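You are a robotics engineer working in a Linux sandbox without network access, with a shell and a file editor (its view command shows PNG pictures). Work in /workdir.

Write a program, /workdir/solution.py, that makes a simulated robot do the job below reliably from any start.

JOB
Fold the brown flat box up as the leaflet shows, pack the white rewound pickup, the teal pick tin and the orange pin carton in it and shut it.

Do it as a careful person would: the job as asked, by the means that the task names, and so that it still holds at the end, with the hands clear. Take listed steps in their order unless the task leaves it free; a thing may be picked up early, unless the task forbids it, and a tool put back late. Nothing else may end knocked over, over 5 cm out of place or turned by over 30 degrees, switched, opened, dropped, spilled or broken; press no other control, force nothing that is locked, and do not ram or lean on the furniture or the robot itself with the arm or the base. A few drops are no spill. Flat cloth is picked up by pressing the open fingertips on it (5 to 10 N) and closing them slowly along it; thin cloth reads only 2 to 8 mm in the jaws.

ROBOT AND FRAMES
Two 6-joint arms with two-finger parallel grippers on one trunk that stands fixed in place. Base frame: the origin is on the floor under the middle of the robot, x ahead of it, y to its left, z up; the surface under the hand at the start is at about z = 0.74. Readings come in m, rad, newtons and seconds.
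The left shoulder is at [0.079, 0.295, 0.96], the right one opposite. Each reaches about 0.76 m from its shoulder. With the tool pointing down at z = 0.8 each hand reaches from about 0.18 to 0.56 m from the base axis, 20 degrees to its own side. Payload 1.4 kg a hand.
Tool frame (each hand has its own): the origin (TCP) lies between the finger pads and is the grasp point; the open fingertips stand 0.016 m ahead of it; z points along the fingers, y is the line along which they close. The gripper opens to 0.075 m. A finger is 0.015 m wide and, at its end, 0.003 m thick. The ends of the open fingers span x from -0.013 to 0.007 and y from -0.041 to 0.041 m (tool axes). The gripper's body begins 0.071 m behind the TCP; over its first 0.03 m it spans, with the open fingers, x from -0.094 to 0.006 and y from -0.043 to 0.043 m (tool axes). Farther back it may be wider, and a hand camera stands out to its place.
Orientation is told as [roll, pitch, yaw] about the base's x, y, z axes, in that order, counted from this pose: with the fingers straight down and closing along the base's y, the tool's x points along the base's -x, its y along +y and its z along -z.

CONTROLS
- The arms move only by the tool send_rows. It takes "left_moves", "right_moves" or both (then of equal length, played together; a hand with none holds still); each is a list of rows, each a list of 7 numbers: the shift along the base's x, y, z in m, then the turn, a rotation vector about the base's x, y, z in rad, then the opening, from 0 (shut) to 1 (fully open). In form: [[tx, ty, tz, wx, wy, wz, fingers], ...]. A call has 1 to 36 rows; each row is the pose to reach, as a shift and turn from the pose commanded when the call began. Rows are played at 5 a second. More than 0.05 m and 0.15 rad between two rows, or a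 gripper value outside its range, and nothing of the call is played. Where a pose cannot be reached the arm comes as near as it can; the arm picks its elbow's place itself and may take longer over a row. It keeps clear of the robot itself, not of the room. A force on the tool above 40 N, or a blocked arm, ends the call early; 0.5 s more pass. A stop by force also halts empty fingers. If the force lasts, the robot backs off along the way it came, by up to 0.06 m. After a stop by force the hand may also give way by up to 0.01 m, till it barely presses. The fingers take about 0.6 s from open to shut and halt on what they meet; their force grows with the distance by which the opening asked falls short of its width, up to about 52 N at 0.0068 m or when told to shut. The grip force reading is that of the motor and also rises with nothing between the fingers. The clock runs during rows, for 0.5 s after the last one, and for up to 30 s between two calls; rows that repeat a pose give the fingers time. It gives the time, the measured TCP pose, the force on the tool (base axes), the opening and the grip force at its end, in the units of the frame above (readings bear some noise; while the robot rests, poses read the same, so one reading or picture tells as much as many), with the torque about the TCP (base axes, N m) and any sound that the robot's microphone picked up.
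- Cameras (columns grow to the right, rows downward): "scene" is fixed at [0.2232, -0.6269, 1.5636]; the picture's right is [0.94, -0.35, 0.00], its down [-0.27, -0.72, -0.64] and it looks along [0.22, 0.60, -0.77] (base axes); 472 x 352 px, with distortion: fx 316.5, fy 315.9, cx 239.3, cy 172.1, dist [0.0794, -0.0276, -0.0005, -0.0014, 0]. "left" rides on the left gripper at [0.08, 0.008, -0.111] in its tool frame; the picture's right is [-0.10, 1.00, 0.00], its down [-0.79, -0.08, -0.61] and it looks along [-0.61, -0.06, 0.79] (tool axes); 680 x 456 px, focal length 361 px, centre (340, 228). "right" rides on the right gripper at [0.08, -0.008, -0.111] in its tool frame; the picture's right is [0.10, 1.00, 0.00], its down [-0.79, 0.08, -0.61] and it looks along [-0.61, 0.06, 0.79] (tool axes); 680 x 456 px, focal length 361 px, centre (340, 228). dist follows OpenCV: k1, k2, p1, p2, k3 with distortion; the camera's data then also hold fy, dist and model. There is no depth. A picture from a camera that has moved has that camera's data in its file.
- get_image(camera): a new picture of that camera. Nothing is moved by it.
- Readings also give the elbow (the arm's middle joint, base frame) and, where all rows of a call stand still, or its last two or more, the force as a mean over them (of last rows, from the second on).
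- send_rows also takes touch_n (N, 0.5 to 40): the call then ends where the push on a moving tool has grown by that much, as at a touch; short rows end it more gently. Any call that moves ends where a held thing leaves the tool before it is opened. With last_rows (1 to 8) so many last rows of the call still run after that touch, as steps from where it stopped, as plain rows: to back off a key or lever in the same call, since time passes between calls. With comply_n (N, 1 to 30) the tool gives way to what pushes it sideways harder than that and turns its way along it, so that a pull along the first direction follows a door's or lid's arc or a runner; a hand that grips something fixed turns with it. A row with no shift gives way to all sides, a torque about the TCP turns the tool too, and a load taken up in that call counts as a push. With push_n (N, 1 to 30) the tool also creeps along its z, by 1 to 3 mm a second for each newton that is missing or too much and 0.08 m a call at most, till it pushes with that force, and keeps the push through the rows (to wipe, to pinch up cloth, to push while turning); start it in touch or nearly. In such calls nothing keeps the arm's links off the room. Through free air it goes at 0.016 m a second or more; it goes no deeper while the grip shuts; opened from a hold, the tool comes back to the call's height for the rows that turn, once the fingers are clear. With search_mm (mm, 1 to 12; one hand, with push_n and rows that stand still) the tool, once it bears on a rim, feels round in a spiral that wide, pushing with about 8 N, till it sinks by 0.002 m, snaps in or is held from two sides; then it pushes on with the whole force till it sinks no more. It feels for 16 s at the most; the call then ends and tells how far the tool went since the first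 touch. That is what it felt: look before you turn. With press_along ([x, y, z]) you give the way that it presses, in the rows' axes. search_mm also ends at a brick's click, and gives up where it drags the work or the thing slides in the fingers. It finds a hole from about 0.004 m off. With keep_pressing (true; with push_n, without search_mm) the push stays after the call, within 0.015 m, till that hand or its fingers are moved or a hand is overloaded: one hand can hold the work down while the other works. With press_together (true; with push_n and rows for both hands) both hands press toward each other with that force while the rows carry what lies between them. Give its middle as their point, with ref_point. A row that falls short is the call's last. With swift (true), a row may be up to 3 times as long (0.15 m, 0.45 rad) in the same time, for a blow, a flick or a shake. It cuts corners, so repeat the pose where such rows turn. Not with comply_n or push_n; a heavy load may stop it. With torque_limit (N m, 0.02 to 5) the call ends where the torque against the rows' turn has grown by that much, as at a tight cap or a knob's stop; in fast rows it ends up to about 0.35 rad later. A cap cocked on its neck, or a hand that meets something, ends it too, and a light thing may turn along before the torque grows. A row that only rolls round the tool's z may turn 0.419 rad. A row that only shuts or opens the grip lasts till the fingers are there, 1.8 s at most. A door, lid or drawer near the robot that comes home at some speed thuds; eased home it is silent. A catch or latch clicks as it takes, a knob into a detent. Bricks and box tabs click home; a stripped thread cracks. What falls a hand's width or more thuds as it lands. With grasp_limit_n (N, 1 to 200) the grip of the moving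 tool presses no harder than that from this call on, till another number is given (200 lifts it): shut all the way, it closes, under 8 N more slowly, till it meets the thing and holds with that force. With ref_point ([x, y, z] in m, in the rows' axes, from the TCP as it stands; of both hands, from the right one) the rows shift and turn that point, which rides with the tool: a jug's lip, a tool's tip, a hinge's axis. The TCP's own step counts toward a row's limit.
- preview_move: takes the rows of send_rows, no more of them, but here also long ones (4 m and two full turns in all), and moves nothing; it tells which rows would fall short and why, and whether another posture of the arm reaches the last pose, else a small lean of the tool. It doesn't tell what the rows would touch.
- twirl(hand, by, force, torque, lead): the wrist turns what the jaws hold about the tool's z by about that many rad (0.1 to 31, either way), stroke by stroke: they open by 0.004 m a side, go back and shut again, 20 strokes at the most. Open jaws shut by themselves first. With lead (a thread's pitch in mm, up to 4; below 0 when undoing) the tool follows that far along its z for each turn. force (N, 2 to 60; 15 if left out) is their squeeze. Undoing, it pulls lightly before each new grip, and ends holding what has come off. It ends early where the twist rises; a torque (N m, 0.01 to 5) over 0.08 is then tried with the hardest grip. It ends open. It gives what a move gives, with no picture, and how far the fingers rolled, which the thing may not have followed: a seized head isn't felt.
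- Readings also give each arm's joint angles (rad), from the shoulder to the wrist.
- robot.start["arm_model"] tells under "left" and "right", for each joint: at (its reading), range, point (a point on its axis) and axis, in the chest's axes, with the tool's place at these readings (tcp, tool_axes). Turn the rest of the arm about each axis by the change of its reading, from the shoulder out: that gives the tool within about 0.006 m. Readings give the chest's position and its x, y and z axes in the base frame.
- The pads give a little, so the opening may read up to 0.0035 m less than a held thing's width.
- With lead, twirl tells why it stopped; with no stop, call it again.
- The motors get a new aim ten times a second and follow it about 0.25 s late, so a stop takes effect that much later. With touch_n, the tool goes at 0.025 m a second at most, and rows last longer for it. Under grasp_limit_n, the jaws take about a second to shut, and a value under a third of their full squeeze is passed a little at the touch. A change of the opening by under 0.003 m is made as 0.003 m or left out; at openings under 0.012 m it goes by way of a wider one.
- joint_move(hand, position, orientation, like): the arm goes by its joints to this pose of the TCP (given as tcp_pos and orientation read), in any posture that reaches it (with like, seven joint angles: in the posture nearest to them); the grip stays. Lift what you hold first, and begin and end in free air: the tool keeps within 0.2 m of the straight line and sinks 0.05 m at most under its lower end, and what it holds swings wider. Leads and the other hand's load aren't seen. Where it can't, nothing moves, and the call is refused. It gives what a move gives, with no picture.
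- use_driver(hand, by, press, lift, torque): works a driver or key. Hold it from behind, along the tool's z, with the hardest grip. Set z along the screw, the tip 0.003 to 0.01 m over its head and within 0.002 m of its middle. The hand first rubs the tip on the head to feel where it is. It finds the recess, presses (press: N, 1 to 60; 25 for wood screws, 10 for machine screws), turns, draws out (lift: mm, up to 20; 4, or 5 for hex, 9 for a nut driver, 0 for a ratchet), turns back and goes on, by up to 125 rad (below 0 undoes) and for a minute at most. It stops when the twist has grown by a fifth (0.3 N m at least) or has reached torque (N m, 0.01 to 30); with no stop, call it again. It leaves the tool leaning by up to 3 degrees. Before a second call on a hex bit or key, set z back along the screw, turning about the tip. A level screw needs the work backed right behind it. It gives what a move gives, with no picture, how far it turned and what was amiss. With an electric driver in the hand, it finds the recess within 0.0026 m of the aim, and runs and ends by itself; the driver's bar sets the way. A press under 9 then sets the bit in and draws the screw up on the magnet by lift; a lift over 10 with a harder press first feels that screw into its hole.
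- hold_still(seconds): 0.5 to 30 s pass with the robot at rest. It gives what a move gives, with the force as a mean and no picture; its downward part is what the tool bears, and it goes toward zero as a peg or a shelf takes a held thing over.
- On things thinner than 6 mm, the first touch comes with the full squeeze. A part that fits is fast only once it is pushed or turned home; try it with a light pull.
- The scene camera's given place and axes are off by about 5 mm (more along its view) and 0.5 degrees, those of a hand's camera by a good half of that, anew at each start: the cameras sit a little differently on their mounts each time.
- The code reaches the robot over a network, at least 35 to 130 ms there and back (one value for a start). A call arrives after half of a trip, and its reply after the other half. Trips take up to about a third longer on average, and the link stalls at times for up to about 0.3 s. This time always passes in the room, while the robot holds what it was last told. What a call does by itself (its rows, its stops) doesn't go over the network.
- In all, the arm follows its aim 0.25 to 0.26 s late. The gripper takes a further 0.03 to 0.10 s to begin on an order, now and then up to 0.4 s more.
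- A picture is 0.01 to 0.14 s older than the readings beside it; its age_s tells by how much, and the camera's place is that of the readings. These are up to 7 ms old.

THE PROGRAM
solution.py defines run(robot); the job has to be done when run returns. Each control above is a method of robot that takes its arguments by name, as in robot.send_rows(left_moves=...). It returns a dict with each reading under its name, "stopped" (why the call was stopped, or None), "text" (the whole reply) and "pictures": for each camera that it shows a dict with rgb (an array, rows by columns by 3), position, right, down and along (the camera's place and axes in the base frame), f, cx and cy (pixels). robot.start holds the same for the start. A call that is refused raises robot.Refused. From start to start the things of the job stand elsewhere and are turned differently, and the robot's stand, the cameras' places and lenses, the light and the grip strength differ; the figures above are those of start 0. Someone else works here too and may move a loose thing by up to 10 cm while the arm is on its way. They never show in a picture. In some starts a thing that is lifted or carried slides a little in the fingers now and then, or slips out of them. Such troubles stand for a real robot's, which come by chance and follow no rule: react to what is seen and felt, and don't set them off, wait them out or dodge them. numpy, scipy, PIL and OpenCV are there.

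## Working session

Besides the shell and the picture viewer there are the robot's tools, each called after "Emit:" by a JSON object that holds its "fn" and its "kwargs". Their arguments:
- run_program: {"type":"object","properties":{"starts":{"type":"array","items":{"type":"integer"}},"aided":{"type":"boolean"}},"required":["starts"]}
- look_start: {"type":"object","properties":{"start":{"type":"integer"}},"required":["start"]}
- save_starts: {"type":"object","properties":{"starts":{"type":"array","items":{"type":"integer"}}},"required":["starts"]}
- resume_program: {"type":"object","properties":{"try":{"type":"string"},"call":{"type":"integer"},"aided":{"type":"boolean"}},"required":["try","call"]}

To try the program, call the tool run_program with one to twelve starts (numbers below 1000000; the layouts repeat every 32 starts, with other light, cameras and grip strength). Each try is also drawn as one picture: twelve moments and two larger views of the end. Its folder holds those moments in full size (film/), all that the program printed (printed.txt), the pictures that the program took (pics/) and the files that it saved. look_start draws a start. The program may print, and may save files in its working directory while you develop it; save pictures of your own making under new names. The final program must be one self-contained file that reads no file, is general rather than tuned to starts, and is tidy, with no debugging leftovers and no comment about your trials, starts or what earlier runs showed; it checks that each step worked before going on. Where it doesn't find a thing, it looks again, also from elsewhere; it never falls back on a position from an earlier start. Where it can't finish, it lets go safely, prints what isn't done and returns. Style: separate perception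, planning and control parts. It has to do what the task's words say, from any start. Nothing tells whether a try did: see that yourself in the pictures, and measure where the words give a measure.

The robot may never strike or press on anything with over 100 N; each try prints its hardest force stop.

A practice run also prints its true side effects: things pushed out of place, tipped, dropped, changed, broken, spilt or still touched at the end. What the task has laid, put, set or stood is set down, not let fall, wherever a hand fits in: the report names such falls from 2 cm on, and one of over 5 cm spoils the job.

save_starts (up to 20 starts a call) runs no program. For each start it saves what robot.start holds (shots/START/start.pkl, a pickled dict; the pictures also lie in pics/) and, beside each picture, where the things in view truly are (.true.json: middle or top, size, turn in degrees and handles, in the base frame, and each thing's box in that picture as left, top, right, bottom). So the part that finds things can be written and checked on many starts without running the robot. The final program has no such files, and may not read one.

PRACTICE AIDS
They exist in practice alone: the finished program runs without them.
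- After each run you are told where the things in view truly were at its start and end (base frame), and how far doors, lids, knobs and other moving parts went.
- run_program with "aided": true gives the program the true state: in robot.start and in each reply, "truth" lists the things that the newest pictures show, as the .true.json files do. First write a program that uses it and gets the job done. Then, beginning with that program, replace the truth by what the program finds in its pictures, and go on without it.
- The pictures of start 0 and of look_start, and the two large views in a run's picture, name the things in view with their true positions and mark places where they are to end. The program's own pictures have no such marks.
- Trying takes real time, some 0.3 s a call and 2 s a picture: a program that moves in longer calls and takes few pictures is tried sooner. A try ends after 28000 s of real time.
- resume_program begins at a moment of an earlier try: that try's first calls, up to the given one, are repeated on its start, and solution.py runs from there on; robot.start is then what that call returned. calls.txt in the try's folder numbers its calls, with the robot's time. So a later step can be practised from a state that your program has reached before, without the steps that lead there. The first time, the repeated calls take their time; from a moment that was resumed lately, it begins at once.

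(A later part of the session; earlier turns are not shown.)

```bash
cd /workdir; cat dev/p1_vis.py
```

```text
from p0_geo import *  # DEV
# ============================================================================
# Perception
# ============================================================================

UNSEEN_EDGE = 0.3


class Shot:
    """A picture with its camera's pose in the base frame."""

    def __init__(self, picture, hand=None, joints=None):
        self.hand, self.joints = hand, joints
        axes = np.array([picture["right"], picture["down"], picture["along"]], float).T
        self.told = pose(picture["position"], Rotation.from_matrix(axes).as_matrix())
        self.camera = self.told
        self.focal = np.array([picture["f"], picture.get("fy", picture["f"])])
        self.centre = np.array([picture["cx"], picture["cy"]]) - 0.5
        self.distortion = picture.get("dist")
        self.rgb = cv2.GaussianBlur(np.asarray(picture["rgb"], np.float32), (0, 0), 0.7)
        self.light = self.rgb.mean(-1)
        logs = np.log(self.rgb + 4)
        self.warmth = logs[..., 0] - logs[..., 2]
        self.green = logs[..., 1] - (logs[..., 0] + logs[..., 2]) / 2
        self.hidden = np.zeros(self.light.shape, np.uint8)

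    def hide_gripper(self, tool, width):
        """Marks the part of the picture that the camera's own gripper covers."""
        fingers = finger_edges(width)
        finger = np.r_[fingers[len(fingers) // 2:], np.array([(7, 27, -45), (7, 27, -71), (7, 0, -71)]) * MM + width / 2 * Y]
        for part in (finger, finger * [1, -1, 1], GRIPPER_BODY):
            pixels = self.pixels(apply(inverse(self.told) @ tool, part))
            cv2.fillConvexPoly(self.hidden, cv2.convexHull(np.int32(np.clip(pixels, -2000, 2000))), 1)
        self.hidden = cv2.dilate(self.hidden, np.ones((11, 11), np.uint8))

    def tints(self):
        """Warmth, green and lightness, each against that of the grey mat."""
        grey = ((np.abs(self.warmth) < 0.27) & (np.abs(self.green) < 0.07) & (self.light > 70) & (self.light < 185)
                & (self.hidden == 0))
        warmth, green, light = (np.median(image[grey]) if grey.any() else usual
                                for image, usual in ((self.warmth, 0), (self.green, 0), (self.light, 120)))
        return self.warmth - warmth, self.green - green, self.light / light

    def on_level(self, pixel, height):
        """The point at a height that a pixel of an undistorted picture shows."""
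        ray = self.camera[:3, :3] @ [*((pixel - self.centre) / self.focal), 1.0]
        return self.camera[:3, 3] + ray * (height - self.camera[2, 3]) / min(ray[2], -1e-3)

    def pixels(self, points):
        """Pixels of points given in the camera's frame."""
        flat = points[..., :2] / np.maximum(points[..., 2:], 0.01)
        if self.distortion is not None:
            k1, k2, p1, p2, k3 = self.distortion
            a, b = np.clip(flat[..., 0], -1.1, 1.1), np.clip(flat[..., 1], -1.1, 1.1)
            r2 = a * a + b * b
            gain = 1 + k1 * r2 + k2 * r2 ** 2 + k3 * r2 ** 3
            flat = np.stack([a * gain + 2 * p1 * a * b + p2 * (r2 + 2 * a * a),
                             b * gain + p1 * (r2 + 2 * b * b) + 2 * p2 * a * b], -1)
        return flat * self.focal + self.centre

    def project(self, points):
        return self.pixels(apply(inverse(self.camera), points))

    def inside(self, pixels, border=1):
        height, width = self.light.shape
        return ((pixels[..., 0] >= border) & (pixels[..., 0] <= width - 1 - border)
                & (pixels[..., 1] >= border) & (pixels[..., 1] <= height - 1 - border))

    def edges(self):
        """From 0 where the picture is smooth to 1 on a sharp line."""
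        slopes = [cv2.Sobel(image, cv2.CV_32F, *order) / 8 for image in (np.log(self.light + 10), self.warmth)
                  for order in ((1, 0), (0, 1))]
        strength = cv2.GaussianBlur(np.minimum(np.linalg.norm(slopes, axis=0) / 0.08, 1), (0, 0), 1.2)
        return np.where(self.hidden > 0, UNSEEN_EDGE, strength)

    def card_evidence(self):
        """+1 where the picture shows card, -1 where it shows something else, 0 where the robot may hide it."""
        card = (self.warmth > 0.3) & (self.warmth < 0.95) & (self.green > 0.0) & (self.green < 0.25)
        return np.where((self.light < 55) | (self.hidden > 0), 0.0, np.where(card, 1.0, -1.0)).astype(np.float32)


def sample(image, pixels):
    return map_coordinates(image, [pixels[..., 1], pixels[..., 0]], order=1, cval=0.0)


def box_template(angles, eye, cell, size):
    """What the box covers of the table as +1 with a rim of -1, for an eye given in the box's frame."""
    mask, frames = np.zeros((size, size), np.uint8), panel_frames(angles)
    for name, panel in PANELS.items():
        corners = apply(frames[name], np.c_[panel.outline, np.full(len(panel.outline), CARD)])
        shadow = eye + (corners - eye) * (eye[2] - CARD) / np.maximum(eye[2] - corners[:, 2:], 0.05)
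        cv2.fillPoly(mask, [np.round((shadow[:, :2] / cell + size // 2) * 16).astype(np.int32)], 1, shift=4)
    width = 2 * int(round(0.016 / cell)) + 1
    kernel = cv2.getStructuringElement(cv2.MORPH_ELLIPSE, (width, width))
    rim = cv2.dilate(mask, kernel) - mask
    core = cv2.erode(mask, kernel)
    return mask - 0.6 * core.astype(np.float32) - rim


def search_box(shots, guess, angles, reach, turns, cell=0.004):
    """The box's pose by a template search on the table's plane, within a reach and some turns of a guess."""
    size, centre, yaws = 2 * int(0.28 / cell) + 1, guess[:2, 3], yaw_of(guess) + turns * DEG
    steps = np.arange(-int(reach / cell) - size // 2, int(reach / cell) + size // 2 + 1) * cell
    xs, ys = np.meshgrid(centre[0] + steps, centre[1] + steps)
    ground = np.stack([xs, ys, np.full_like(xs, TABLE_Z + CARD)], -1)
    evidence = sum(sample(shot.card_evidence(), shot.project(ground)) for shot in shots)
    evidence = np.clip(evidence, -1, 1).astype(np.float32)
    template = box_template(angles, apply(inverse(guess), shots[0].camera[:3, 3]), cell, size).astype(np.float32)
    best = (-np.inf, None)
    for yaw in yaws:
        warp = cv2.getRotationMatrix2D((size // 2, size // 2), -yaw / DEG, 1.0)
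        scores = cv2.matchTemplate(evidence, cv2.warpAffine(template, warp, (size, size)), cv2.TM_CCORR)
        row, column = np.unravel_index(scores.argmax(), scores.shape)
        if scores[row, column] > best[0]:
            place = row + size // 2, column + size // 2
            best = (scores[row, column], on_table(xs[place], ys[place], yaw))
    return best[1]


def rim_points(step=4 * MM):
    """Points along every panel's rim: the panel, the point, the outward direction and whether the rim is cut there."""
    names, points, normals, cut = [], [], [], []
    loops = [(name, panel.outline, panel.creases, 1) for name, panel in PANELS.items()]
    for name, loop, creases, way in loops + [("floor", slot, (), -1) for slot in SLOTS]:
        ends = np.roll(loop, -1, 0)
        way *= np.sign(np.sum(loop[:, 0] * ends[:, 1] - loop[:, 1] * ends[:, 0]))
        for index, (a, b) in enumerate(zip(loop, ends)):
            length = np.linalg.norm(b - a)
            count = int((length - 4 * MM) / step)
            along = (b - a) / length
            for distance in 2 * MM + (np.arange(count) + 0.5) / max(count, 1) * (length - 4 * MM):
                names.append(name)
                points.append([*(a + distance * along), CARD / 2])
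                normals.append([way * along[1], -way * along[0], 0])
                cut.append(index not in creases)
    return np.array(names), np.array(points), np.array(normals), np.array(cut)


RIM_NAMES, RIM_POINTS, RIM_NORMALS, RIM_CUT = rim_points()


def fold_points(frames, names, points):
    result = np.empty_like(points)
    for name in set(names):
        chosen = names == name
        result[chosen] = apply(frames[name], points[chosen])
    return result


def draw_box(shot, view, frames):
    """The box's silhouette, where view is the box's pose in the camera's frame."""
    mask = np.zeros(shot.light.shape, np.uint8)

    def corners(name, loop, height):
        points = apply(view @ frames[name], np.c_[loop, np.full(len(loop), height)])
        return np.round(np.clip(shot.pixels(points), -4000, 4000) * 16).astype(np.int32)

    for name, panel in PANELS.items():
        low, high = corners(name, panel.outline, 0.0), corners(name, panel.outline, CARD)
        for face in (low, high):
            cv2.fillPoly(mask, [face], 1, shift=4)
        for i in range(len(low)):
            cv2.fillConvexPoly(mask, np.array([low[i - 1], low[i], high[i], high[i - 1]]), 1, shift=4)
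        if name == "floor":
            for slot in SLOTS:
                cv2.fillPoly(mask, [corners(name, slot, CARD)], 0, shift=4)
    return mask


def steepest(lines, steps, index):
    """Where each line, sampled at half-pixel steps, falls most steeply in the three pixels after an index."""
    window = np.clip(index[:, None] + np.arange(-1, 8), 0, len(steps) - 1)
    fall = np.maximum(-np.diff(np.take_along_axis(lines, window, 1), axis=1), 0) ** 2 + 1e-9
    return steps[index + 3] + (fall @ (np.arange(-3.5, 4) * 0.5)) / fall.sum(1)


def softened(errors, span):
    """Residuals in which matches that are off by much of the searched span count little."""
    return 0.7 * np.sign(errors) * np.sqrt(np.log1p((6 * errors / span) ** 2))


class Matches:
    """Where a picture shows the card's border near the silhouette of the box as believed."""

    def __init__(self, shot, view, angles, span):
        frames = panel_frames(angles)

        def pixels(points):
            return shot.pixels(apply(view, fold_points(frames, RIM_NAMES, points)))

        middle = pixels(RIM_POINTS)
        along = unit(pixels(RIM_POINTS + 1e-4 * np.cross(Z, RIM_NORMALS)) - middle + 1e-9)
        normal = np.c_[along[:, 1], -along[:, 0]]
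        normal *= np.sign(np.sum(normal * (pixels(RIM_POINTS + 1e-4 * RIM_NORMALS) - middle), 1))[:, None]
        face = np.sign(np.sum(normal * (pixels(RIM_POINTS + 1e-4 * Z) - middle), 1))
        points = RIM_POINTS + face[:, None] * Z * CARD / 2
        here = pixels(points)
        steps = np.arange(-span - 3, span + 3.01, 0.5)
        lines = here[:, None] + normal[:, None] * steps[:, None]
        depth = apply(view, fold_points(frames, RIM_NAMES, points))[:, 2]
        free = sample(draw_box(shot, view, frames).astype(np.float32), here + 2.5 * normal) < 0.1
        usable = free & shot.inside(lines).all(1) & (depth > 0.04) & (sample(shot.hidden, here) == 0)

        warmth, light = sample(shot.warmth, lines), sample(shot.light, lines)
        drop = warmth[:, :-6] - warmth[:, 6:]
        lit = np.minimum(light[:, :-6], light[:, 6:]) > 42
        weight = np.exp(-0.5 * (steps[3:-3] / (1.2 * span)) ** 2)
        index = np.clip((drop * lit * weight).argmax(1), 1, drop.shape[1] - 2)
        rows = np.arange(len(index))
        found = usable & lit[rows, index] & (drop[rows, index] > 0.15) & (warmth[rows, index] < 1.1)
        offset = steepest(sample(shot.rgb[..., 0] - shot.rgb[..., 2], lines), steps, index)

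        self.shot = shot
        self.expected = RIM_NAMES[usable & (light[:, len(steps) // 2] > 42)]
        self.names, self.points, self.normal = RIM_NAMES[found], points[found], normal[found]
        self.target = (here + normal * offset[:, None])[found]

    def errors(self, view, angles):
        points = fold_points(panel_frames(angles), self.names, self.points)
        return np.sum((self.shot.pixels(apply(view, points)) - self.target) * self.normal, 1)


def nudged(frame, change):
    """A frame turned and shifted in its own axes."""
    return frame @ pose(change[3:6], turn(change[:3]))


class BoxFit:
    """The box's pose and fold angles, fitted to its silhouette in one picture.

    spread holds the uncertainty of the turn and the shift in the box's axes; loose maps the folds that
    may have moved to their uncertainty.
    """

    def __init__(self, shot, box, angles, spread, loose=None, spans=(20, 14, 9, 6, 4, 3)):
        loose = loose or {}
        scale = np.r_[spread, list(loose.values())]
        view = inverse(shot.camera) @ box

        def state(x):
            change = x * scale
            bent = {name: angles.get(name, 0.0) + step for name, step in zip(loose, change[6:])}
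            return nudged(view, change), {**angles, **bent}

        x = np.zeros(len(scale))
        for span in spans:
            matches = Matches(shot, *state(x), span)
            solution = least_squares(lambda x: np.r_[softened(matches.errors(*state(x)), span), x], x, max_nfev=15)
            x = solution.x
        self.shot = shot
        self.view, self.angles = state(x)
        self.box = shot.camera @ self.view
        self.information = (solution.jac.T @ solution.jac / np.outer(scale, scale))[:6, :6]
        self.agreeing = matches.names[np.abs(matches.errors(self.view, self.angles)) < 1.2]
        self.expected = matches.expected
        self.count = len(self.agreeing)
        self.share = self.count / max(len(self.expected), 1)


def branch(name):
    """A panel and all that hang on it."""
    return [name] + [far for near, panel in PANELS.items() if panel.parent == name for far in branch(near)]


def scan_fold(shot, view, angles, name, choices):
    """The angle of a fold at which the box best covers the card in a picture, with its cut edges on sharp lines."""
    evidence, edges = shot.card_evidence(), shot.edges()
    chosen = np.isin(RIM_NAMES, branch(name)) & RIM_CUT
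    area = cv2.contourArea(np.float32(PANELS[name].outline * shot.focal[0] / np.linalg.norm(view[:3, 3])))
    scores = []
    for angle in choices:
        frames = panel_frames({**angles, name: angle})
        pixels = shot.pixels(apply(view, fold_points(frames, RIM_NAMES[chosen], RIM_POINTS[chosen])))
        sharp = np.where(shot.inside(pixels), sample(edges, pixels), UNSEEN_EDGE)
        scores.append(sharp.mean() + 0.5 * evidence[draw_box(shot, view, frames) > 0].sum() / area)
    shot.scores = scores  # DEV
    return choices[np.argmax(scores)]


class MountFit:
    """How a hand's camera truly sits on its mount, fitted to the outline of the hand's own fingertips."""

    SPREAD = np.array([0.005, 0.005, 0.005, 0.002, 0.002, 0.004])
    OUTLINE = np.array([(7, 10.7, -24), (7, 6.86, -15), (7, 5.41, -8), (7, 4.03, 0), (7, 2.08, 11), (7, 1.6, 12.15),
                        (7, 0.6, 12.15), (-8.65, 0, 11), (-18.3, 0, 0), (-27.2, 0, -14)]) * MM
    SAMPLES = (9, 7, 8, 11, 0, 4, 0, 11, 14)

    def __init__(self, shots, on_tool, width):
        light = np.mean([shot.light for shot in shots], 0)
        ends = np.array([(a + (b - a) * (k + 0.45) / count, a + (b - a) * (k + 0.55) / count) + width / 2 * Y
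                         for a, b, count in zip(self.OUTLINE, self.OUTLINE[1:], self.SAMPLES) for k in range(count)])
        ends = np.r_[ends, ends[:, ::-1] * [1, -1, 1]]

        def pixels(x):
            return shots[0].pixels(apply(inverse(nudged(on_tool, x * self.SPREAD)), ends))

        x = np.zeros(6)
        for span in (14, 10, 6, 3, 2):
            here, along = pixels(x).mean(1), unit(np.diff(pixels(x), axis=1)[:, 0])
            normal = np.c_[-along[:, 1], along[:, 0]]
            steps = np.arange(-span - 3, span + 3.01, 0.5)
            lines = sample(light, here[:, None] + normal[:, None] * steps[:, None])
            rise = (lines[:, 6:] - lines[:, :-6]) * (lines[:, :-6] < 85)
            found = rise.max(1) > 22
            target = here + normal * steepest(-lines, steps, rise.argmax(1))[:, None]
            solution = least_squares(lambda x: np.r_[softened(dot(pixels(x).mean(1) - target, normal)[found], span), x], x)
            x = solution.x
        self.change, self.weight = x * self.SPREAD, np.linalg.qr(solution.jac)[1] / self.SPREAD
        self.share = np.mean(found & (np.abs(dot(pixels(x).mean(1) - target, normal)) < 0.7))


class Sighting:
    """An item's pose on the table, fitted to the outline of a patch of its colour."""

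    DIRECTIONS = np.array([(np.cos(angle), np.sin(angle)) for angle in np.arange(24) * np.pi / 12])

    def __init__(self, shot, item, pixels, level):
        middle = shot.on_level(pixels.mean(0), level + item.coloured[:, 2].mean())
        scale = np.linalg.norm(middle - shot.camera[:3, 3]) / shot.focal[0]
        reach = (pixels @ self.DIRECTIONS.T).max(0) + 0.5

        def placed(x):
            return pose((*(middle[:2] + 0.02 * x[:2]), level), turn(x[2] * Z))

        def residuals(x):
            errors = (shot.project(apply(placed(x), item.coloured)) @ self.DIRECTIONS.T).max(0) - reach
            return errors - np.clip(errors.mean(), -1.5, 1.5)

        yaw = min(np.arange(0, 180, 15) * DEG, key=lambda yaw: np.sum(residuals(np.array([0, 0, yaw])) ** 2))
        solution = least_squares(residuals, [0, 0, yaw], max_nfev=20)
        self.pose = placed(solution.x)
        self.doubt = (np.sqrt(np.mean(solution.fun ** 2)) + 0.5) * scale


def colour_masks(shot, name):
    """The pixels that surely have an item's colour, and masks that may each hold the whole of it."""
    warmth, green, light = shot.tints()
    if name == "pickup":
        white = (light > 1.42) & (np.abs(warmth) < 0.25) & (np.abs(green) < 0.08)
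        return white, [white, white & (light > 1.6)]
    if name == "tin":
        teal = (warmth < -0.3) & (green > 0.17)
        return teal, [teal]
    red = (warmth / 2 - green > 0.33) & (light > 0.3)
    return red & (warmth > 0.9), [red, (warmth > 0.45) | (light > 1.55)]


def sight(shot, name, level=TABLE_Z):
    """Every patch in a hand's picture that looks like an item and is seen whole."""
    sure, masks = colour_masks(shot, name)
    sightings = []
    for mask in masks:
        mask = cv2.morphologyEx(np.uint8(mask), cv2.MORPH_OPEN, np.ones((3, 3), np.uint8))
        mask = cv2.morphologyEx(mask, cv2.MORPH_CLOSE, np.ones((5, 5), np.uint8))
        for contour in cv2.findContours(mask, cv2.RETR_EXTERNAL, cv2.CHAIN_APPROX_NONE)[0]:
            pixels = contour[:, 0]
            whole = shot.inside(pixels, 3).all() and not shot.hidden[pixels[:, 1], pixels[:, 0]].any()
            if whole and 150 < cv2.contourArea(contour) < 40000:
                patch = cv2.fillPoly(np.zeros_like(mask), [contour], 1) > 0
                if sure[patch].mean() > 0.04:
                    sightings.append(Sighting(shot, ITEMS[name], pixels.astype(float), level))
    return [sighting for sighting in sightings if sighting.doubt < 2.2 * MM]


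class Table:
    """Where the table bears more than the blank and the items, and where its near edge runs."""

    CELL = 4 * MM
    CORNER = np.array([0.0, -0.6])

    def __init__(self, shots, box, items):
        xs, ys = np.meshgrid(np.arange(225), np.arange(300), indexing="ij")
        self.ground = ground = np.dstack([np.dstack([xs, ys]) * self.CELL + self.CORNER, np.full(xs.shape, TABLE_Z)])
        bare, seen = np.zeros((2, *xs.shape))
        for shot in shots:
            warmth, green, light = shot.tints()
            mat = (np.abs(warmth) < 0.15) & (np.abs(green) < 0.06) & (light > 0.55) & (light < 1.3)
            pixels = shot.project(ground)
            shown = sample(np.float32(shot.hidden == 0), pixels) * (apply(inverse(shot.camera), ground)[..., 2] > 0.05)
            bare += shown * sample(np.float32(mat), pixels)
            seen += shown
        blank = np.zeros(xs.shape, np.uint8)
        for panel in PANELS.values():
            cv2.fillPoly(blank, [self.cells(apply(box, np.c_[panel.outline, panel.outline[:, 0] * 0]))[:, ::-1]], 1)
        blank = cv2.dilate(blank, np.ones((5, 5), np.uint8)) > 0
        free = cv2.morphologyEx(np.uint8((bare > 0.45 * seen + 0.1) | blank), cv2.MORPH_OPEN, np.ones((5, 5), np.uint8))
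        labels = cv2.connectedComponents(free, connectivity=4)[1]
        free = labels == labels[tuple(self.cells(box[:3, 3]))]
        mat = free & ~blank
        columns = mat.any(0) & (np.abs(ground[0, :, 1] - box[1, 3]) < 0.3)
        self.edge = self.CORNER[0] + np.percentile(mat.argmax(0)[columns], 30) * self.CELL
        rows = mat.any(1) & (np.abs(ground[:, 0, 0] - self.edge - 0.2) < 0.15)
        left_edge = ground[0, -1, 1] - np.median(mat[:, ::-1].argmax(1)[rows]) * self.CELL
        free |= np.abs(ground[..., 1] - left_edge - 0.035) < 0.05
        for name, place in items.items():
            free |= ITEMS[name].distance(apply(inverse(place), ground)) < 16 * MM
        taken = np.uint8(~free & (ground[..., 0] > self.edge + 0.02))
        self.taken = cv2.morphologyEx(taken, cv2.MORPH_OPEN, np.ones((3, 3), np.uint8)) > 0

    def cells(self, points):
        return np.clip(np.round((points[..., :2] - self.CORNER) / self.CELL), 0, (224, 299)).astype(np.int32)
```

```bash
cd /workdir; cat dev/p2_ctl.py
```

```text
from p1_vis import *  # DEV
# ============================================================================
# Control
# ============================================================================

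OPENING = 75 * MM
TIP = np.array([1.5, 0, 16]) * MM
LET_GO, OUT_OF_REACH = "left the tool", "out of reach"


class GiveUp(Exception):
    """The job can't go on."""


class Setback(Exception):
    """A step went wrong in a way that may be put right."""


class Arm:
    """One arm: what it was told, what it reads, and how its true pose differs from that."""

    FLEX = np.array([0.0, 0.0007, 0.0042, 0.017, 0.008, 0.0])
    STIFFNESS = np.array([300.0, 200.0, 200.0, 17.0, 13.3, 11.5])
    FRICTION = np.array([1.0, 1.0, 0.8, 0.07, 0.03, 0.05])

    def __init__(self, start, hand):
        self.hand = hand
        self.chain = Chain(start, hand)
        self.offsets = np.zeros(6)
        self.mount = np.zeros(6)
        self.grip = min(1.0, start[hand + "_width"] / OPENING)
        self.update(start)
        self.told = self.read
        self.aim, self.effort = self.read, np.zeros(3)
        self.adrift = False

    def update(self, reply):
        orientation = Rotation.from_euler("xyz", reply[self.hand + "_orientation"]).as_matrix()
        self.read = pose(reply[self.hand + "_tcp_pos"], orientation @ TOOL_DOWN)
        self.joints = self.chain.solve(self.read, np.array(reply[self.hand + "_joint angles"])[Chain.JOINTS])[0]
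        self.width = reply[self.hand + "_width"]
        self.force = np.array(reply[self.hand + "_force"])

    def bend(self, joints, offsets=None):
        """By how much the true joint angles exceed the read ones."""
        tool, points, axes = self.chain.links(joints)
        centres = np.array([(points[1] + points[2]) / 2, 0.375 * points[2] + 0.625 * points[3],
                            apply(tool, [-0.04, 0, -0.13])])
        weights = np.array([(14, 16, 12), (14, 16, 12), (0, 16, 12), (0, 0, 12), (0, 0, 12), (0, 0, 12)])
        torques = -np.cross(axes, weights @ centres - weights.sum(1)[:, None] * points)[:, 2]
        return (self.offsets if offsets is None else offsets) + self.FLEX * torques

    def true_tool(self, joints, offsets=None):
        return self.chain.forward(joints + self.bend(joints, offsets))

    def true_camera(self, shot, offsets=None, mount=None):
        on_tool = inverse(self.chain.forward(shot.joints)) @ shot.told
        return nudged(self.true_tool(shot.joints, offsets) @ on_tool, self.mount if mount is None else mount)

    @property
    def tool(self):
        """Where the tool truly is."""
        return self.true_tool(self.joints)

    @property
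    def way(self):
        """The waypoint that it was last given."""
        return Way(self.aim, self.grip * OPENING, self.effort)

    def rest_here(self, adrift=False):
        self.told, self.aim, self.effort, self.adrift = self.read, self.tool, np.zeros(3), adrift

    def levers(self, joints):
        """The torque in each joint for a force at the fingertips."""
        tool, points, axes = self.chain.links(joints)
        return np.cross(axes, apply(tool, TIP) - points)

    @property
    def push(self):
        """The force with which the fingertips push, judged by how far the joints trail their aims."""
        torques = (self.chain.solve(self.told, self.joints)[0] - self.joints) * self.STIFFNESS
        return np.linalg.lstsq(self.levers(self.joints) / self.FRICTION[:, None], torques / self.FRICTION, None)[0]

    def order_for(self, goal, effort, joints):
        """The pose to tell so that the tool pushes with an effort at a true pose.

        Also gives the joint angles there, and by how much the arm falls short of it.
        """
        bend = self.bend(joints)
        true, miss = self.chain.solve(goal, joints + bend)
        joints = true - self.bend(true - bend)
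        told = joints + self.levers(joints) @ effort / self.STIFFNESS
        return self.chain.forward(told), joints, miss + max(0.0, -self.chain.margin(told)) * 0.2


class Rig:
    """The two arms and the cameras."""

    def __init__(self, robot):
        self.robot = robot
        self.arms = {hand: Arm(robot.start, hand) for hand in HANDS}
        self.reply = robot.start
        self.heard = []

    def take(self, reply):
        self.reply = reply
        for arm in self.arms.values():
            arm.update(reply)
        self.heard += [line for line in reply["text"].splitlines() if "sound" in line or "click" in line]

    def shot_of(self, camera, picture):
        if camera not in self.arms:
            return Shot(picture)
        shot = Shot(picture, camera, self.arms[camera].joints)
        shot.camera = self.arms[camera].true_camera(shot)
        shot.hide_gripper(self.arms[camera].read, self.arms[camera].width)
        return shot

    def look(self, camera):
        return self.shot_of(camera, self.robot.get_image(camera=camera)["pictures"][camera])

    def wait(self, seconds=0.5):
        self.take(self.robot.hold_still(seconds=seconds))

    def move(self, step=0.03, swing=0.12, rest=0, grip=None, retries=3, **paths):
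        """Takes the hands through lists of waypoints, in step with each other, with a limit on the grip (N).

        Card that slides out of the jaws stops a call too; the move then goes on, up to so many retries.
        """
        now = {hand: self.arms[hand].way for hand in paths}
        pushing = {hand: [arm.way] for hand, arm in self.arms.items() if arm.effort.any()}
        rows = {hand: [] for hand in paths}
        for index in range(max(map(len, paths.values()))):
            goals = {hand: path[index].after(now[hand]) if index < len(path) else now[hand]
                     for hand, path in paths.items()}
            count = max(now[hand].rows_to(goals[hand], step, swing) for hand in paths)
            for hand in paths:
                rows[hand] += [now[hand].toward(goals[hand], k / count) for k in range(1, count + 1)]
            now = goals
        rows = {hand: ways + ways[-1:] * rest for hand, ways in rows.items()}
        orders = {hand: self.orders(hand, ways) for hand, ways in rows.items()}
        for first in range(0, len(next(iter(orders.values()))), 36):
            stopped, row = self.send({hand: order[first:first + 36] for hand, order in orders.items()}, grip)
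            if stopped and LET_GO in stopped and retries:
                print("   resumed", first + row)  # DEV
                left_over = {hand: ways[first + row:] for hand, ways in rows.items()}
                return self.move(step, swing, 0, grip, retries - 1, **{**pushing, **left_over})
            if stopped:
                raise Setback(stopped)

    def orders(self, hand, ways):
        arm, joints, result = self.arms[hand], self.arms[hand].joints, []
        for way in ways:
            order, joints, miss = arm.order_for(way.pose, way.effort, joints)
            if miss > 0.004:
                raise Setback(f"the {hand} hand is {OUT_OF_REACH} at {np.round(way.pose[:3, 3], 3)}")
            result.append((order, way))
        return result

    def send(self, orders, grip):
        """Plays rows. Gives why they were cut short, or None, and the last row that was begun."""
        arguments = {"grasp_limit_n": grip} if grip else {}
        for hand, order in orders.items():
            told = self.arms[hand].told
            arguments[hand + "_moves"] = [[*map(float, goal[:3, 3] - told[:3, 3]),
                                           *map(float, turn_vector(goal[:3, :3] @ told[:3, :3].T)),
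                                           float(np.clip(way.width / OPENING, 0, 1))] for goal, way in order]
        self.take(self.robot.send_rows(**arguments))
        short = [line for line in self.reply["text"].splitlines() if OUT_OF_REACH in line]
        stopped = self.reply["stopped"] or "".join(short) or None
        named = re.search(r"row (\d+)", stopped or "")
        for hand, order in orders.items():
            arm = self.arms[hand]
            row = min(int(named[1]), len(order)) - 1 if named else len(order) - 1
            arm.told, way = order[row]
            arm.aim, arm.grip, arm.effort = way.pose, way.width / OPENING, way.effort
        for hand in HANDS if self.reply["stopped"] else orders if short else ():
            self.arms[hand].rest_here(adrift=not self.reply["stopped"])
        return stopped, row

    def settle(self):
        """Gives each arm whose commanded pose is no longer known a new one: the pose that it has."""
        for hand, arm in self.arms.items():
            if arm.adrift:
                self.take(self.robot.joint_move(hand=hand, position=list(self.reply[hand + "_tcp_pos"]),
                                                orientation=list(self.reply[hand + "_orientation"]),
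                                                like=list(self.reply[hand + "_joint angles"])))
                arm.rest_here()


class Way:
    """A waypoint: the tool's true pose, its opening and the force that it pushes with. None keeps a value."""

    def __init__(self, pose=None, width=None, effort=(0.0, 0.0, 0.0)):
        self.pose, self.width, self.effort = pose, width, np.array(effort, float)

    def after(self, last):
        return Way(last.pose if self.pose is None else self.pose, last.width if self.width is None else self.width,
                   self.effort)

    def toward(self, goal, share):
        return Way(blend(self.pose, goal.pose, share), self.width + share * (goal.width - self.width),
                   self.effort + share * (goal.effort - self.effort))

    def strained(self):
        """About the pose that the soft arm has to be told for this."""
        wrist = apply(self.pose, (-0.044, 0, -0.2))
        swing = np.cross(apply(self.pose, TIP) - wrist, self.effort) / 14
        return pose(self.effort * [1.2, 1.2, 0.6] * MM) @ about(wrist, swing) @ self.pose

    def rows_to(self, goal, step, swing):
        force = np.linalg.norm(goal.effort - self.effort)
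        shift = np.linalg.norm(goal.pose[:3, 3] - self.pose[:3, 3])
        angle = np.linalg.norm(turn_vector(goal.pose[:3, :3] @ self.pose[:3, :3].T))
        return int(np.ceil(max(1, shift / step + force / 15, force / 4, angle / swing + force / 8,
                               abs(goal.width - self.width) / (0.35 * OPENING)) - 1e-3))


def hand_pose(tip, yaw=0.0, lean=(0.0, 0.0), finger=0.0):
    """The tool's pose with a fingertip at a point.

    The hand is turned by yaw, and then its top leans over by the vector lean (rad) about that fingertip.
    finger is the tip's place along the closing line.
    """
    rotation = turn(np.cross(Z, [*lean, 0.0])) @ turn(yaw * Z) @ TOOL_DOWN
    return pose(np.asarray(tip) - rotation @ (TIP + finger * Y), rotation)


def calibrate(rig, fits):
    """Fits both arms' joint offsets and camera mounts to views of the blank and of the open fingers.

    Gives the blank's pose and how badly the worst view agrees.
    """
    mounts = []
    for hand, arm in rig.arms.items():
        shots = [fit.shot for fit in fits if fit.shot.hand == hand]
        mounts.append(MountFit(shots, inverse(arm.chain.forward(shots[0].joints)) @ shots[0].told, OPENING))
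    print("mounts", [round(float(m.share), 2) for m in mounts])  # DEV
    guess = fits[0].box
    start = np.array([*guess[:2, 3], yaw_of(guess)])
    spread = np.r_[[0.015, 0.015, 0.03, 0.06, 0.06, 0.06], MountFit.SPREAD]
    slack = np.diag(np.r_[[0.003] * 3, [0.0007] * 3] ** 2)
    weights = [np.linalg.cholesky(np.linalg.inv(np.linalg.inv(fit.information) + slack)).T for fit in fits]

    def split(x):
        return dict(zip(HANDS, x[:24].reshape(2, 12) * spread)), on_table(*(start + 0.02 * x[24:]))

    def residuals(x):
        errors, box = split(x)
        result = [np.r_[error[:6] / spread[:6], 0.7 * mount.weight @ (error[6:] - mount.change)]
                  for error, mount in zip(errors.values(), mounts)]
        for fit, weight in zip(fits, weights):
            error = errors[fit.shot.hand]
            seen = rig.arms[fit.shot.hand].true_camera(fit.shot, error[:6], error[6:]) @ fit.view
            gap = inverse(box) @ seen
            result.append(weight @ np.r_[turn_vector(gap[:3, :3]), gap[:3, 3]])
        return np.concatenate(result)

    first = np.concatenate([np.r_[np.zeros(6), mount.change] / spread for mount in mounts] + [np.zeros(3)])
    solution = least_squares(residuals, first, loss="soft_l1", f_scale=2.0, max_nfev=20)
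    errors, box = split(solution.x)
    for hand, error in errors.items():
        arm = rig.arms[hand]
        arm.offsets, arm.mount = error[:6], error[6:]
        arm.aim = arm.true_tool(arm.chain.solve(arm.told, arm.joints)[0])
    print("misfits", np.abs(solution.fun[24:]).reshape(-1, 6).max(1))  # DEV
    return box, np.abs(solution.fun[24:]).max()
```

```bash
cd /workdir; sed -n 1,300p dev/p3_job.py
```

```text
from p2_ctl import *  # DEV
# ============================================================================
# Planning: hand paths in the box's frame, in mm, degrees and newtons
# ============================================================================

SIDE_OF = {"left": -1, "right": 1}
OTHER = {"left": "right", "right": "left"}
SHUT_FINGERS = finger_edges()
UPRIGHT = 91.0


def cos_sin(degrees):
    return np.cos(degrees * DEG), np.sin(degrees * DEG)


def parked(hand):
    side = SIDE_OF[hand]
    return Way(hand_pose((0.29, -side * 0.32, 0.94), side * 0.3), 0.0)


def within_reach(chain, view, resort):
    """The pose nearest to a view, on the way to a comfortable one, that the arm reaches."""
    poses = [blend(view, resort, share) for share in np.arange(0, 1.01, 0.05)]
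    return poses[int(np.argmax(chain.slack(np.array(poses)) > 0.015))]


def survey_views(chain, hand, centre):
    """Views of the blank and of the table round it, in postures that differ in every joint."""
    out = -SIDE_OF[hand]
    x, y = np.clip(centre[0], 0.35, 0.47), centre[1]
    views = [hand_pose((x - 0.07, y + out * 0.03, 0.92)),
             hand_pose((x - 0.06, y + out * 0.03, 0.87), -out * 0.3, (-0.35, 0)),
             hand_pose((x - 0.04, y - out * 0.04, 0.87), out * 0.7, (0, out * 0.3)),
             hand_pose((x - 0.03, y + out * 0.10, 0.89), -out * 0.9, (0, out * 0.15)),
             hand_pose((x - 0.10, y + out * 0.19, 0.92), -out * 0.1, (0.3, 0))]
    return [Way(within_reach(chain, view, hand_pose((0.33, out * 0.2, 0.9))), 0.0) for view in views]


class Site:
    """The box's place, with an extra lean of the hand toward its shoulder for a longer reach."""

    def __init__(self, box, ease=(0.0, 0.0)):
        self.box, self.ease = box, np.array(ease, float)

    def way(self, tip, heading=0.0, lean=(0.0, 0.0), effort=(0.0, 0.0, 0.0), width=0.0, finger=0.0, tilt=0.0):
        """A waypoint for a fingertip. At heading 0 the fingers' slanted edges face the lid.

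        After its lean, the hand's top is tilted toward the box's front.
        """
        tip = np.array(tip) * MM
        hand = about(tip, tilt * DEG * X) @ hand_pose(tip, (heading + 90) * DEG, (self.ease + lean) * DEG, finger * MM)
        return Way(self.box @ hand, width * MM, self.box[:3, :3] @ np.array(effort, float))

    def tip_of(self, arm, finger=0.0):
        return apply(inverse(self.box) @ arm.tool, TIP + finger * MM * Y) / MM

    def against(self, name, angles, spot, heading=0.0, lean=(0.0, 0.0), push=0.0, gap=0.0):
        """The shut fingers on a panel's outer face, with their tips over a spot of the flat blank."""
        frame = panel_frames({key: angle * DEG for key, angle in angles.items()})[name]
        tip, inward = apply(frame, np.array([*spot, 0.0]) * MM) / MM, frame[:3, 2]
        fingers = apply(self.way(tip, heading, lean).pose, SHUT_FINGERS)
        shift = min(outer_gap(name, self.box @ frame, fingers) / MM, 0.0) - gap
        return self.way(tip + shift * inward, heading, lean, push * inward)


def raised(way, height):
    return Way(pose(height * MM * Z) @ way.pose, way.width)


def steps(first, last, size):
    return np.linspace(first, last, int(round(abs(last - first) / size)) + 1)


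class Hold:
    """The other hand's shut fingers, which press the box on the mat and lean away from the working hand."""

    SPOTS = {  # step: spot, force, heading, lean outward and forward
        "side": ((50, 0, 2), 20, 0, (20, 0)),
        "front ear": ((55, 140, 2), 12, 0, (20, -10)),
        "back ear": ((55, -10, 2), 12, 0, (20, 0)),
        "catch": ((25, 5, 2), 22, 30, (25, 0)),
        "roll": ((40, 16, 2), 18, 32, (25, 0)),
        "wing": ((50, 150, 2), 20, 0, (20, -22)),
        "shut": ((89, -54, 46), 16, -45, (33, -12)),
    }

    def __init__(self, site, hand, step):
        (x, y, self.level), self.force, heading, lean = self.SPOTS[step]
        side = SIDE_OF[hand]
        self.site, self.hand, self.spot = site, hand, np.array([side * x, y])
        self.heading, self.lean = side * heading, (side * lean[0], lean[1])

    def over(self, height, shift=(0.0, 0.0)):
        return self.site.way((*(self.spot + shift), height), self.heading, self.lean)

    def down(self, counter=(0.0, 0.0)):
        return self.site.way((*self.spot, self.level), self.heading, self.lean, (*counter, -self.force))


class Flap:
    """A side or a wing that lies flat, to be folded up and over by one hand's shut fingers."""

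    KINDS = {  # hinge, depth, the crease's moment, the angle at which the catch ends, the peak, the usual lean
        "side": ((96.5, 0), 43.4, 180, 42, 160, 0),
        "wing": ((92, 163), 35.5, 220, 54, 166, -22),
    }

    def __init__(self, site, hand, kind):
        hinge, self.depth, self.moment, self.catch, self.peak, lean = self.KINDS[kind]
        self.site, self.lean = site, np.array([0, lean])
        self.hinge, self.inward = np.array([SIDE_OF[hand] * hinge[0], hinge[1], 1.5]), -SIDE_OF[hand] * X

    def way(self, ahead, up, lean=0.0, effort=(0.0, 0.0)):
        return self.site.way(self.hinge + ahead * self.inward + up * Z, 0.0, self.lean - lean * self.inward[:2],
                             effort[0] * self.inward + effort[1] * Z)

    def place_of(self, arm):
        offset = self.site.tip_of(arm) - self.hinge
        return offset @ self.inward, offset[2]

    def beside(self, up, down_force=0.0):
        return self.way(-self.depth - 8, up, 0, (0, -down_force))

    def slide_in(self, up, press):
        """Along the mat against the free edge."""
        return [self.beside(up, 3), self.way(-self.depth - 2, up, 0, (3, -4)),
                self.way(-self.depth + 3, up, 0, (press, -6))]

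    def caught(self, start, angle, press):
        """The free edge sticks to the fingertips by friction and goes with them along its arc."""
        c, s = cos_sin(angle)
        lift = self.moment / self.depth * min(1.0, angle / 20)
        return self.way(start[0] + self.depth * (1 - c), start[1] + self.depth * s, 0,
                        (press * c + lift * s, lift * c - press * s))

    def on_edge(self, angle, press, share=1.0, lean=28.0, above_tip=8.0):
        """The free edge rests on the leaning fingers' face, pressed toward the hinge so that it doesn't slip."""
        (c, s), (lean_c, lean_s) = cos_sin(angle), cos_sin(lean)
        half, lift = 2.5 + 0.16 * above_tip, share * self.moment / self.depth
        return self.way(-self.depth * c - 1.5 * s + above_tip * lean_s - half * lean_c,
                        self.depth * s - 1.5 * c - above_tip * lean_c - half * lean_s,
                        lean, (lift * s + press * c, lift * c - press * s))

    def on_face(self, angle, push=0.0):
        """The fingertips push on the outer face."""
        c, s = cos_sin(angle)
        lean, radius = np.interp(angle, [80, 110], [28, 10]), self.depth - 9
        stand_off = 1.5 + 2.5 * abs(cos_sin(angle + lean - 90)[0])
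        return self.way(-radius * c - stand_off * s, radius * s - stand_off * c, lean, (push * s, push * c))

    def hook_and_turn(self):
        """From the end of the catch: let go, get under the edge that stays raised, and take it past upright."""
        push = 0.65 * self.moment / (self.depth - 9)
        return ([self.way(-self.depth - 7, 0.6 * self.depth), self.way(-self.depth - 10, 4, 28), self.on_edge(16, 0, 0)]
                + [self.on_edge(angle, np.interp(angle, [20, 65], [6, 0])) for angle in steps(20, 75, 7)]
                + [self.on_face(angle, push) for angle in steps(80, 130, 12)])

    def let_back(self):
        return [self.on_face(angle) for angle in steps(self.peak - 10, 70, 20)] + [self.way(-25, 75, 20)]


def ear_way(site, hand, stroke, angle, push=0.0):
    """The shut fingers low on a standing ear, leaning away from it so that they don't tilt the side.

    The wrist can't follow a front ear in one go, so that takes a first and a second stroke.
    """
    side, end = SIDE_OF[hand], stroke.split()[0]
    if end == "back":
        heading, lean = 0.0, (side * np.interp(angle, [60, 120], [24, -4]), 0.0)
    else:
        c, s = cos_sin(max(angle, 0))
        heading = -side * np.clip(angle, 0, 40) if stroke == "front first" else side * min(180 - angle, 130)
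        slope = 20 if stroke == "front first" else np.interp(angle, [20, 50, 90], [30, 18, 14])
        lean = (side * slope * c, -slope * s)
    return site.against(f"{hand} {end} ear", {f"{hand} side": 88, f"{hand} {end} ear": angle},
                        (side * 108, 91 if end == "back" else -92), heading, lean, push)


class Front:
    """The front wall with its top and the inner wall, which are raised together and then rolled in."""

    HINGE, MOMENT, CATCH = -56.6, 330.0, -138.0

    def __init__(self, site, hand):
        self.site, self.side = site, SIDE_OF[hand]

    def by_edge(self, x, y, z, lean=3.0, press=0.0, effort=(0.0, 0.0)):
        return self.site.way((self.side * x, y, z), -10 * self.side, (self.side * lean, 0), (-self.side * press, *effort))

    def beside(self, up, down_force=0.0):
        return self.by_edge(101, self.CATCH, up, effort=(0, -down_force))

    def slide_in(self, up, press):
        return [self.beside(up, 4), self.by_edge(94, self.CATCH, up, 3, 3, (0, -5)),
                self.by_edge(91, self.CATCH, up, 3, press, (0, -7))]

    def caught(self, start, angle, press, away=0.0):
        """The inner wall's side edge sticks to the fingers' upright face by friction."""
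        c, s = cos_sin(angle)
        radius = self.HINGE - start[1] + 5
        lift = self.MOMENT / radius * min(1.0, angle / 15) * (press > 0)
        return self.by_edge(abs(start[0]) + away, self.HINGE + 5 - (radius - min(1.5, angle / 13)) * c,
                            start[2] + radius * s, 14, press, (lift * s, lift * c))

    def behind(self, y, z, effort=(0.0, 0.0), width=0.0):
        """The jaws across the wall, with the tip of the finger that is nearer to the lid at a point."""
        return self.site.way((self.side * 36, y, z), self.side * 90, (self.side * 20, 0), (0, *effort), width,
                             -self.side * width / 2)

    def pushed_up(self, angle, push=0.0):
        c, s = cos_sin(angle)
        return self.behind(self.HINGE - 91 * c - 1.5 * s - 4.7, 91 * s - 1.5 * c - 12, (push * s, push * c))

    def rolled(self, roll, push, slack=None):
        """A fingertip on the inner wall's face. With slack, the other finger is that far from the front wall."""
        top = min(max(roll / 2, roll - 12), 90)
        frame = panel_frames({"front": 91 * DEG, "top": top * DEG, "inner": (roll - top) * DEG})["inner"]
        _, y, z = apply(frame, np.array([0, -139.5, 0]) * MM) / MM
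        y -= 2.5 * np.clip((100 - roll) / 20, 0, 1)
        effort = push * frame[1:3, 2] * (np.clip((90 - roll) / 30, 0, 1), 1)
        return self.behind(y, z, effort, 0.0 if slack is None else max(0.0, y + 58.1 + slack))

    def astride(self, z, width, down_force=0.0):
        return self.behind(-53.2 + width / 2, z, (0, -down_force), width)


def clamp_way(site, hand, height, width, down_force=0.0):
    """The jaws across the finished front wall, near the hand's own end of it."""
    side = SIDE_OF[hand]
    return site.way((side * 62, -53.2, height), side * 90, (side * 28, 0), (0, 0, -down_force), width)


def carrying_way(site, hand, height, width):
    """The jaws across the standing side that is at the hand's own end of the box."""
    return site.way((SIDE_OF[hand] * 96.5, 8, height), width=width)


def ready_way(box, hand):
    """Beside the box and well above it, from where the hand can go to any step."""
    return Site(box).way((SIDE_OF[hand] * 190, -20, 125), 0, (SIDE_OF[hand] * 15, -8))


def folded(name, point, **angles):
    """Where a point of the flat blank goes when the given folds are made."""
    return apply(panel_frames({key: angle * DEG for key, angle in angles.items()})[name], np.array(point) * MM) / MM


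def backed_off(way, distance):
    return Way(way.pose @ pose(-distance * MM * Z), way.width, way.effort)


class Lid:
    """The back wall with the lid and its flap."""

    def __init__(self, site, hand):
        self.site, self.side = site, SIDE_OF[hand]

    def by_wing(self, angle, width, lift=0.0, out=0.0):
        """The jaws across a standing wing, which pivots in them while it is carried round the back wall's foot."""
        c, s = cos_sin(angle)
        return backed_off(self.site.way(folded("lid", (self.side * 88, 165, 17), back=angle), 0, (-self.side * 8, 0),
                                        (0, -lift * s, lift * c), width, tilt=20 + 0.4 * angle), out)

    def by_flap(self, back, lid, flap, width, out=0.0):
        """The jaws on the flap's faces, coming in aslant from the hand's side."""
        tip = folded("flap", (self.side * 42, 211, 1.5), back=back, lid=lid, flap=flap)
        return backed_off(self.site.way(tip, self.side * 90, (self.side * 40, 0), width=width,
                                        tilt=back + lid + flap - 90), out)

    def rear_finger(self, tip, tilt, width, effort=(0.0, 0.0, 0.0)):
        return self.site.way((self.side * 12, *tip[1:]), self.side * 90, (self.side * 22, 0), effort, width,
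                             -self.side * width / 2, tilt)

    def pushed_over(self, back, lid, flap, push=0.0, gap=0.0):
        """The rear finger behind the lid, with the flap between the open jaws."""
        slope = back + lid
        tilt = np.interp(slope, [45, 80, 115, 148], [22, 10, 10, -8])
        ridge, end = (folded(name, (0, y, 0), back=back, lid=lid, flap=flap) for name, y in (("lid", 202.6), ("flap", 238.2)))
        behind = np.array([0, *cos_sin(tilt)])
        tip = ridge - np.interp(slope, [100, 145], [16, 42]) * np.array([0, *cos_sin(max(slope, 90 + tilt))])
        tip += (max((end - tip) @ behind, 0.0) + gap) * behind
        c, s = cos_sin(slope)
        return self.rear_finger(tip, tilt, 75, (0, -push * s, push * c))

    def touched(self, arm):
        """The lid's angle and the spot on it, judged by the rear fingertip that rests there."""
        _, y, z = self.site.tip_of(arm, -self.side * arm.width / MM / 2) - folded("lid", (0, 99.8, 1.5), back=UPRIGHT)
        radius = np.hypot(y, z)
        return np.arctan2(z, y) / DEG + 1.5 / radius / DEG - UPRIGHT, 99.8 + radius

    def pressed(self, spot, lid, tilt, width, effort=(0.0, 0.0)):
        """The rear fingertip on a spot of the lid."""
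        return self.rear_finger(folded("lid", (0, spot, 0), back=UPRIGHT, lid=lid), tilt, width, (0, *effort))

    def tucking(self, spot, lid, flap, inward):
        """The rear fingertip holds the lid down while the front one pushes the flap toward the inside."""
        _, behind, above = (folded("flap", (0, 230.6, 0), back=UPRIGHT, lid=lid, flap=flap)
                            - folded("lid", (0, spot, 0), back=UPRIGHT, lid=lid))
        return self.pressed(spot, lid, -np.arctan2(above, -behind) / DEG, np.hypot(behind, above), (inward, -1.5))
```

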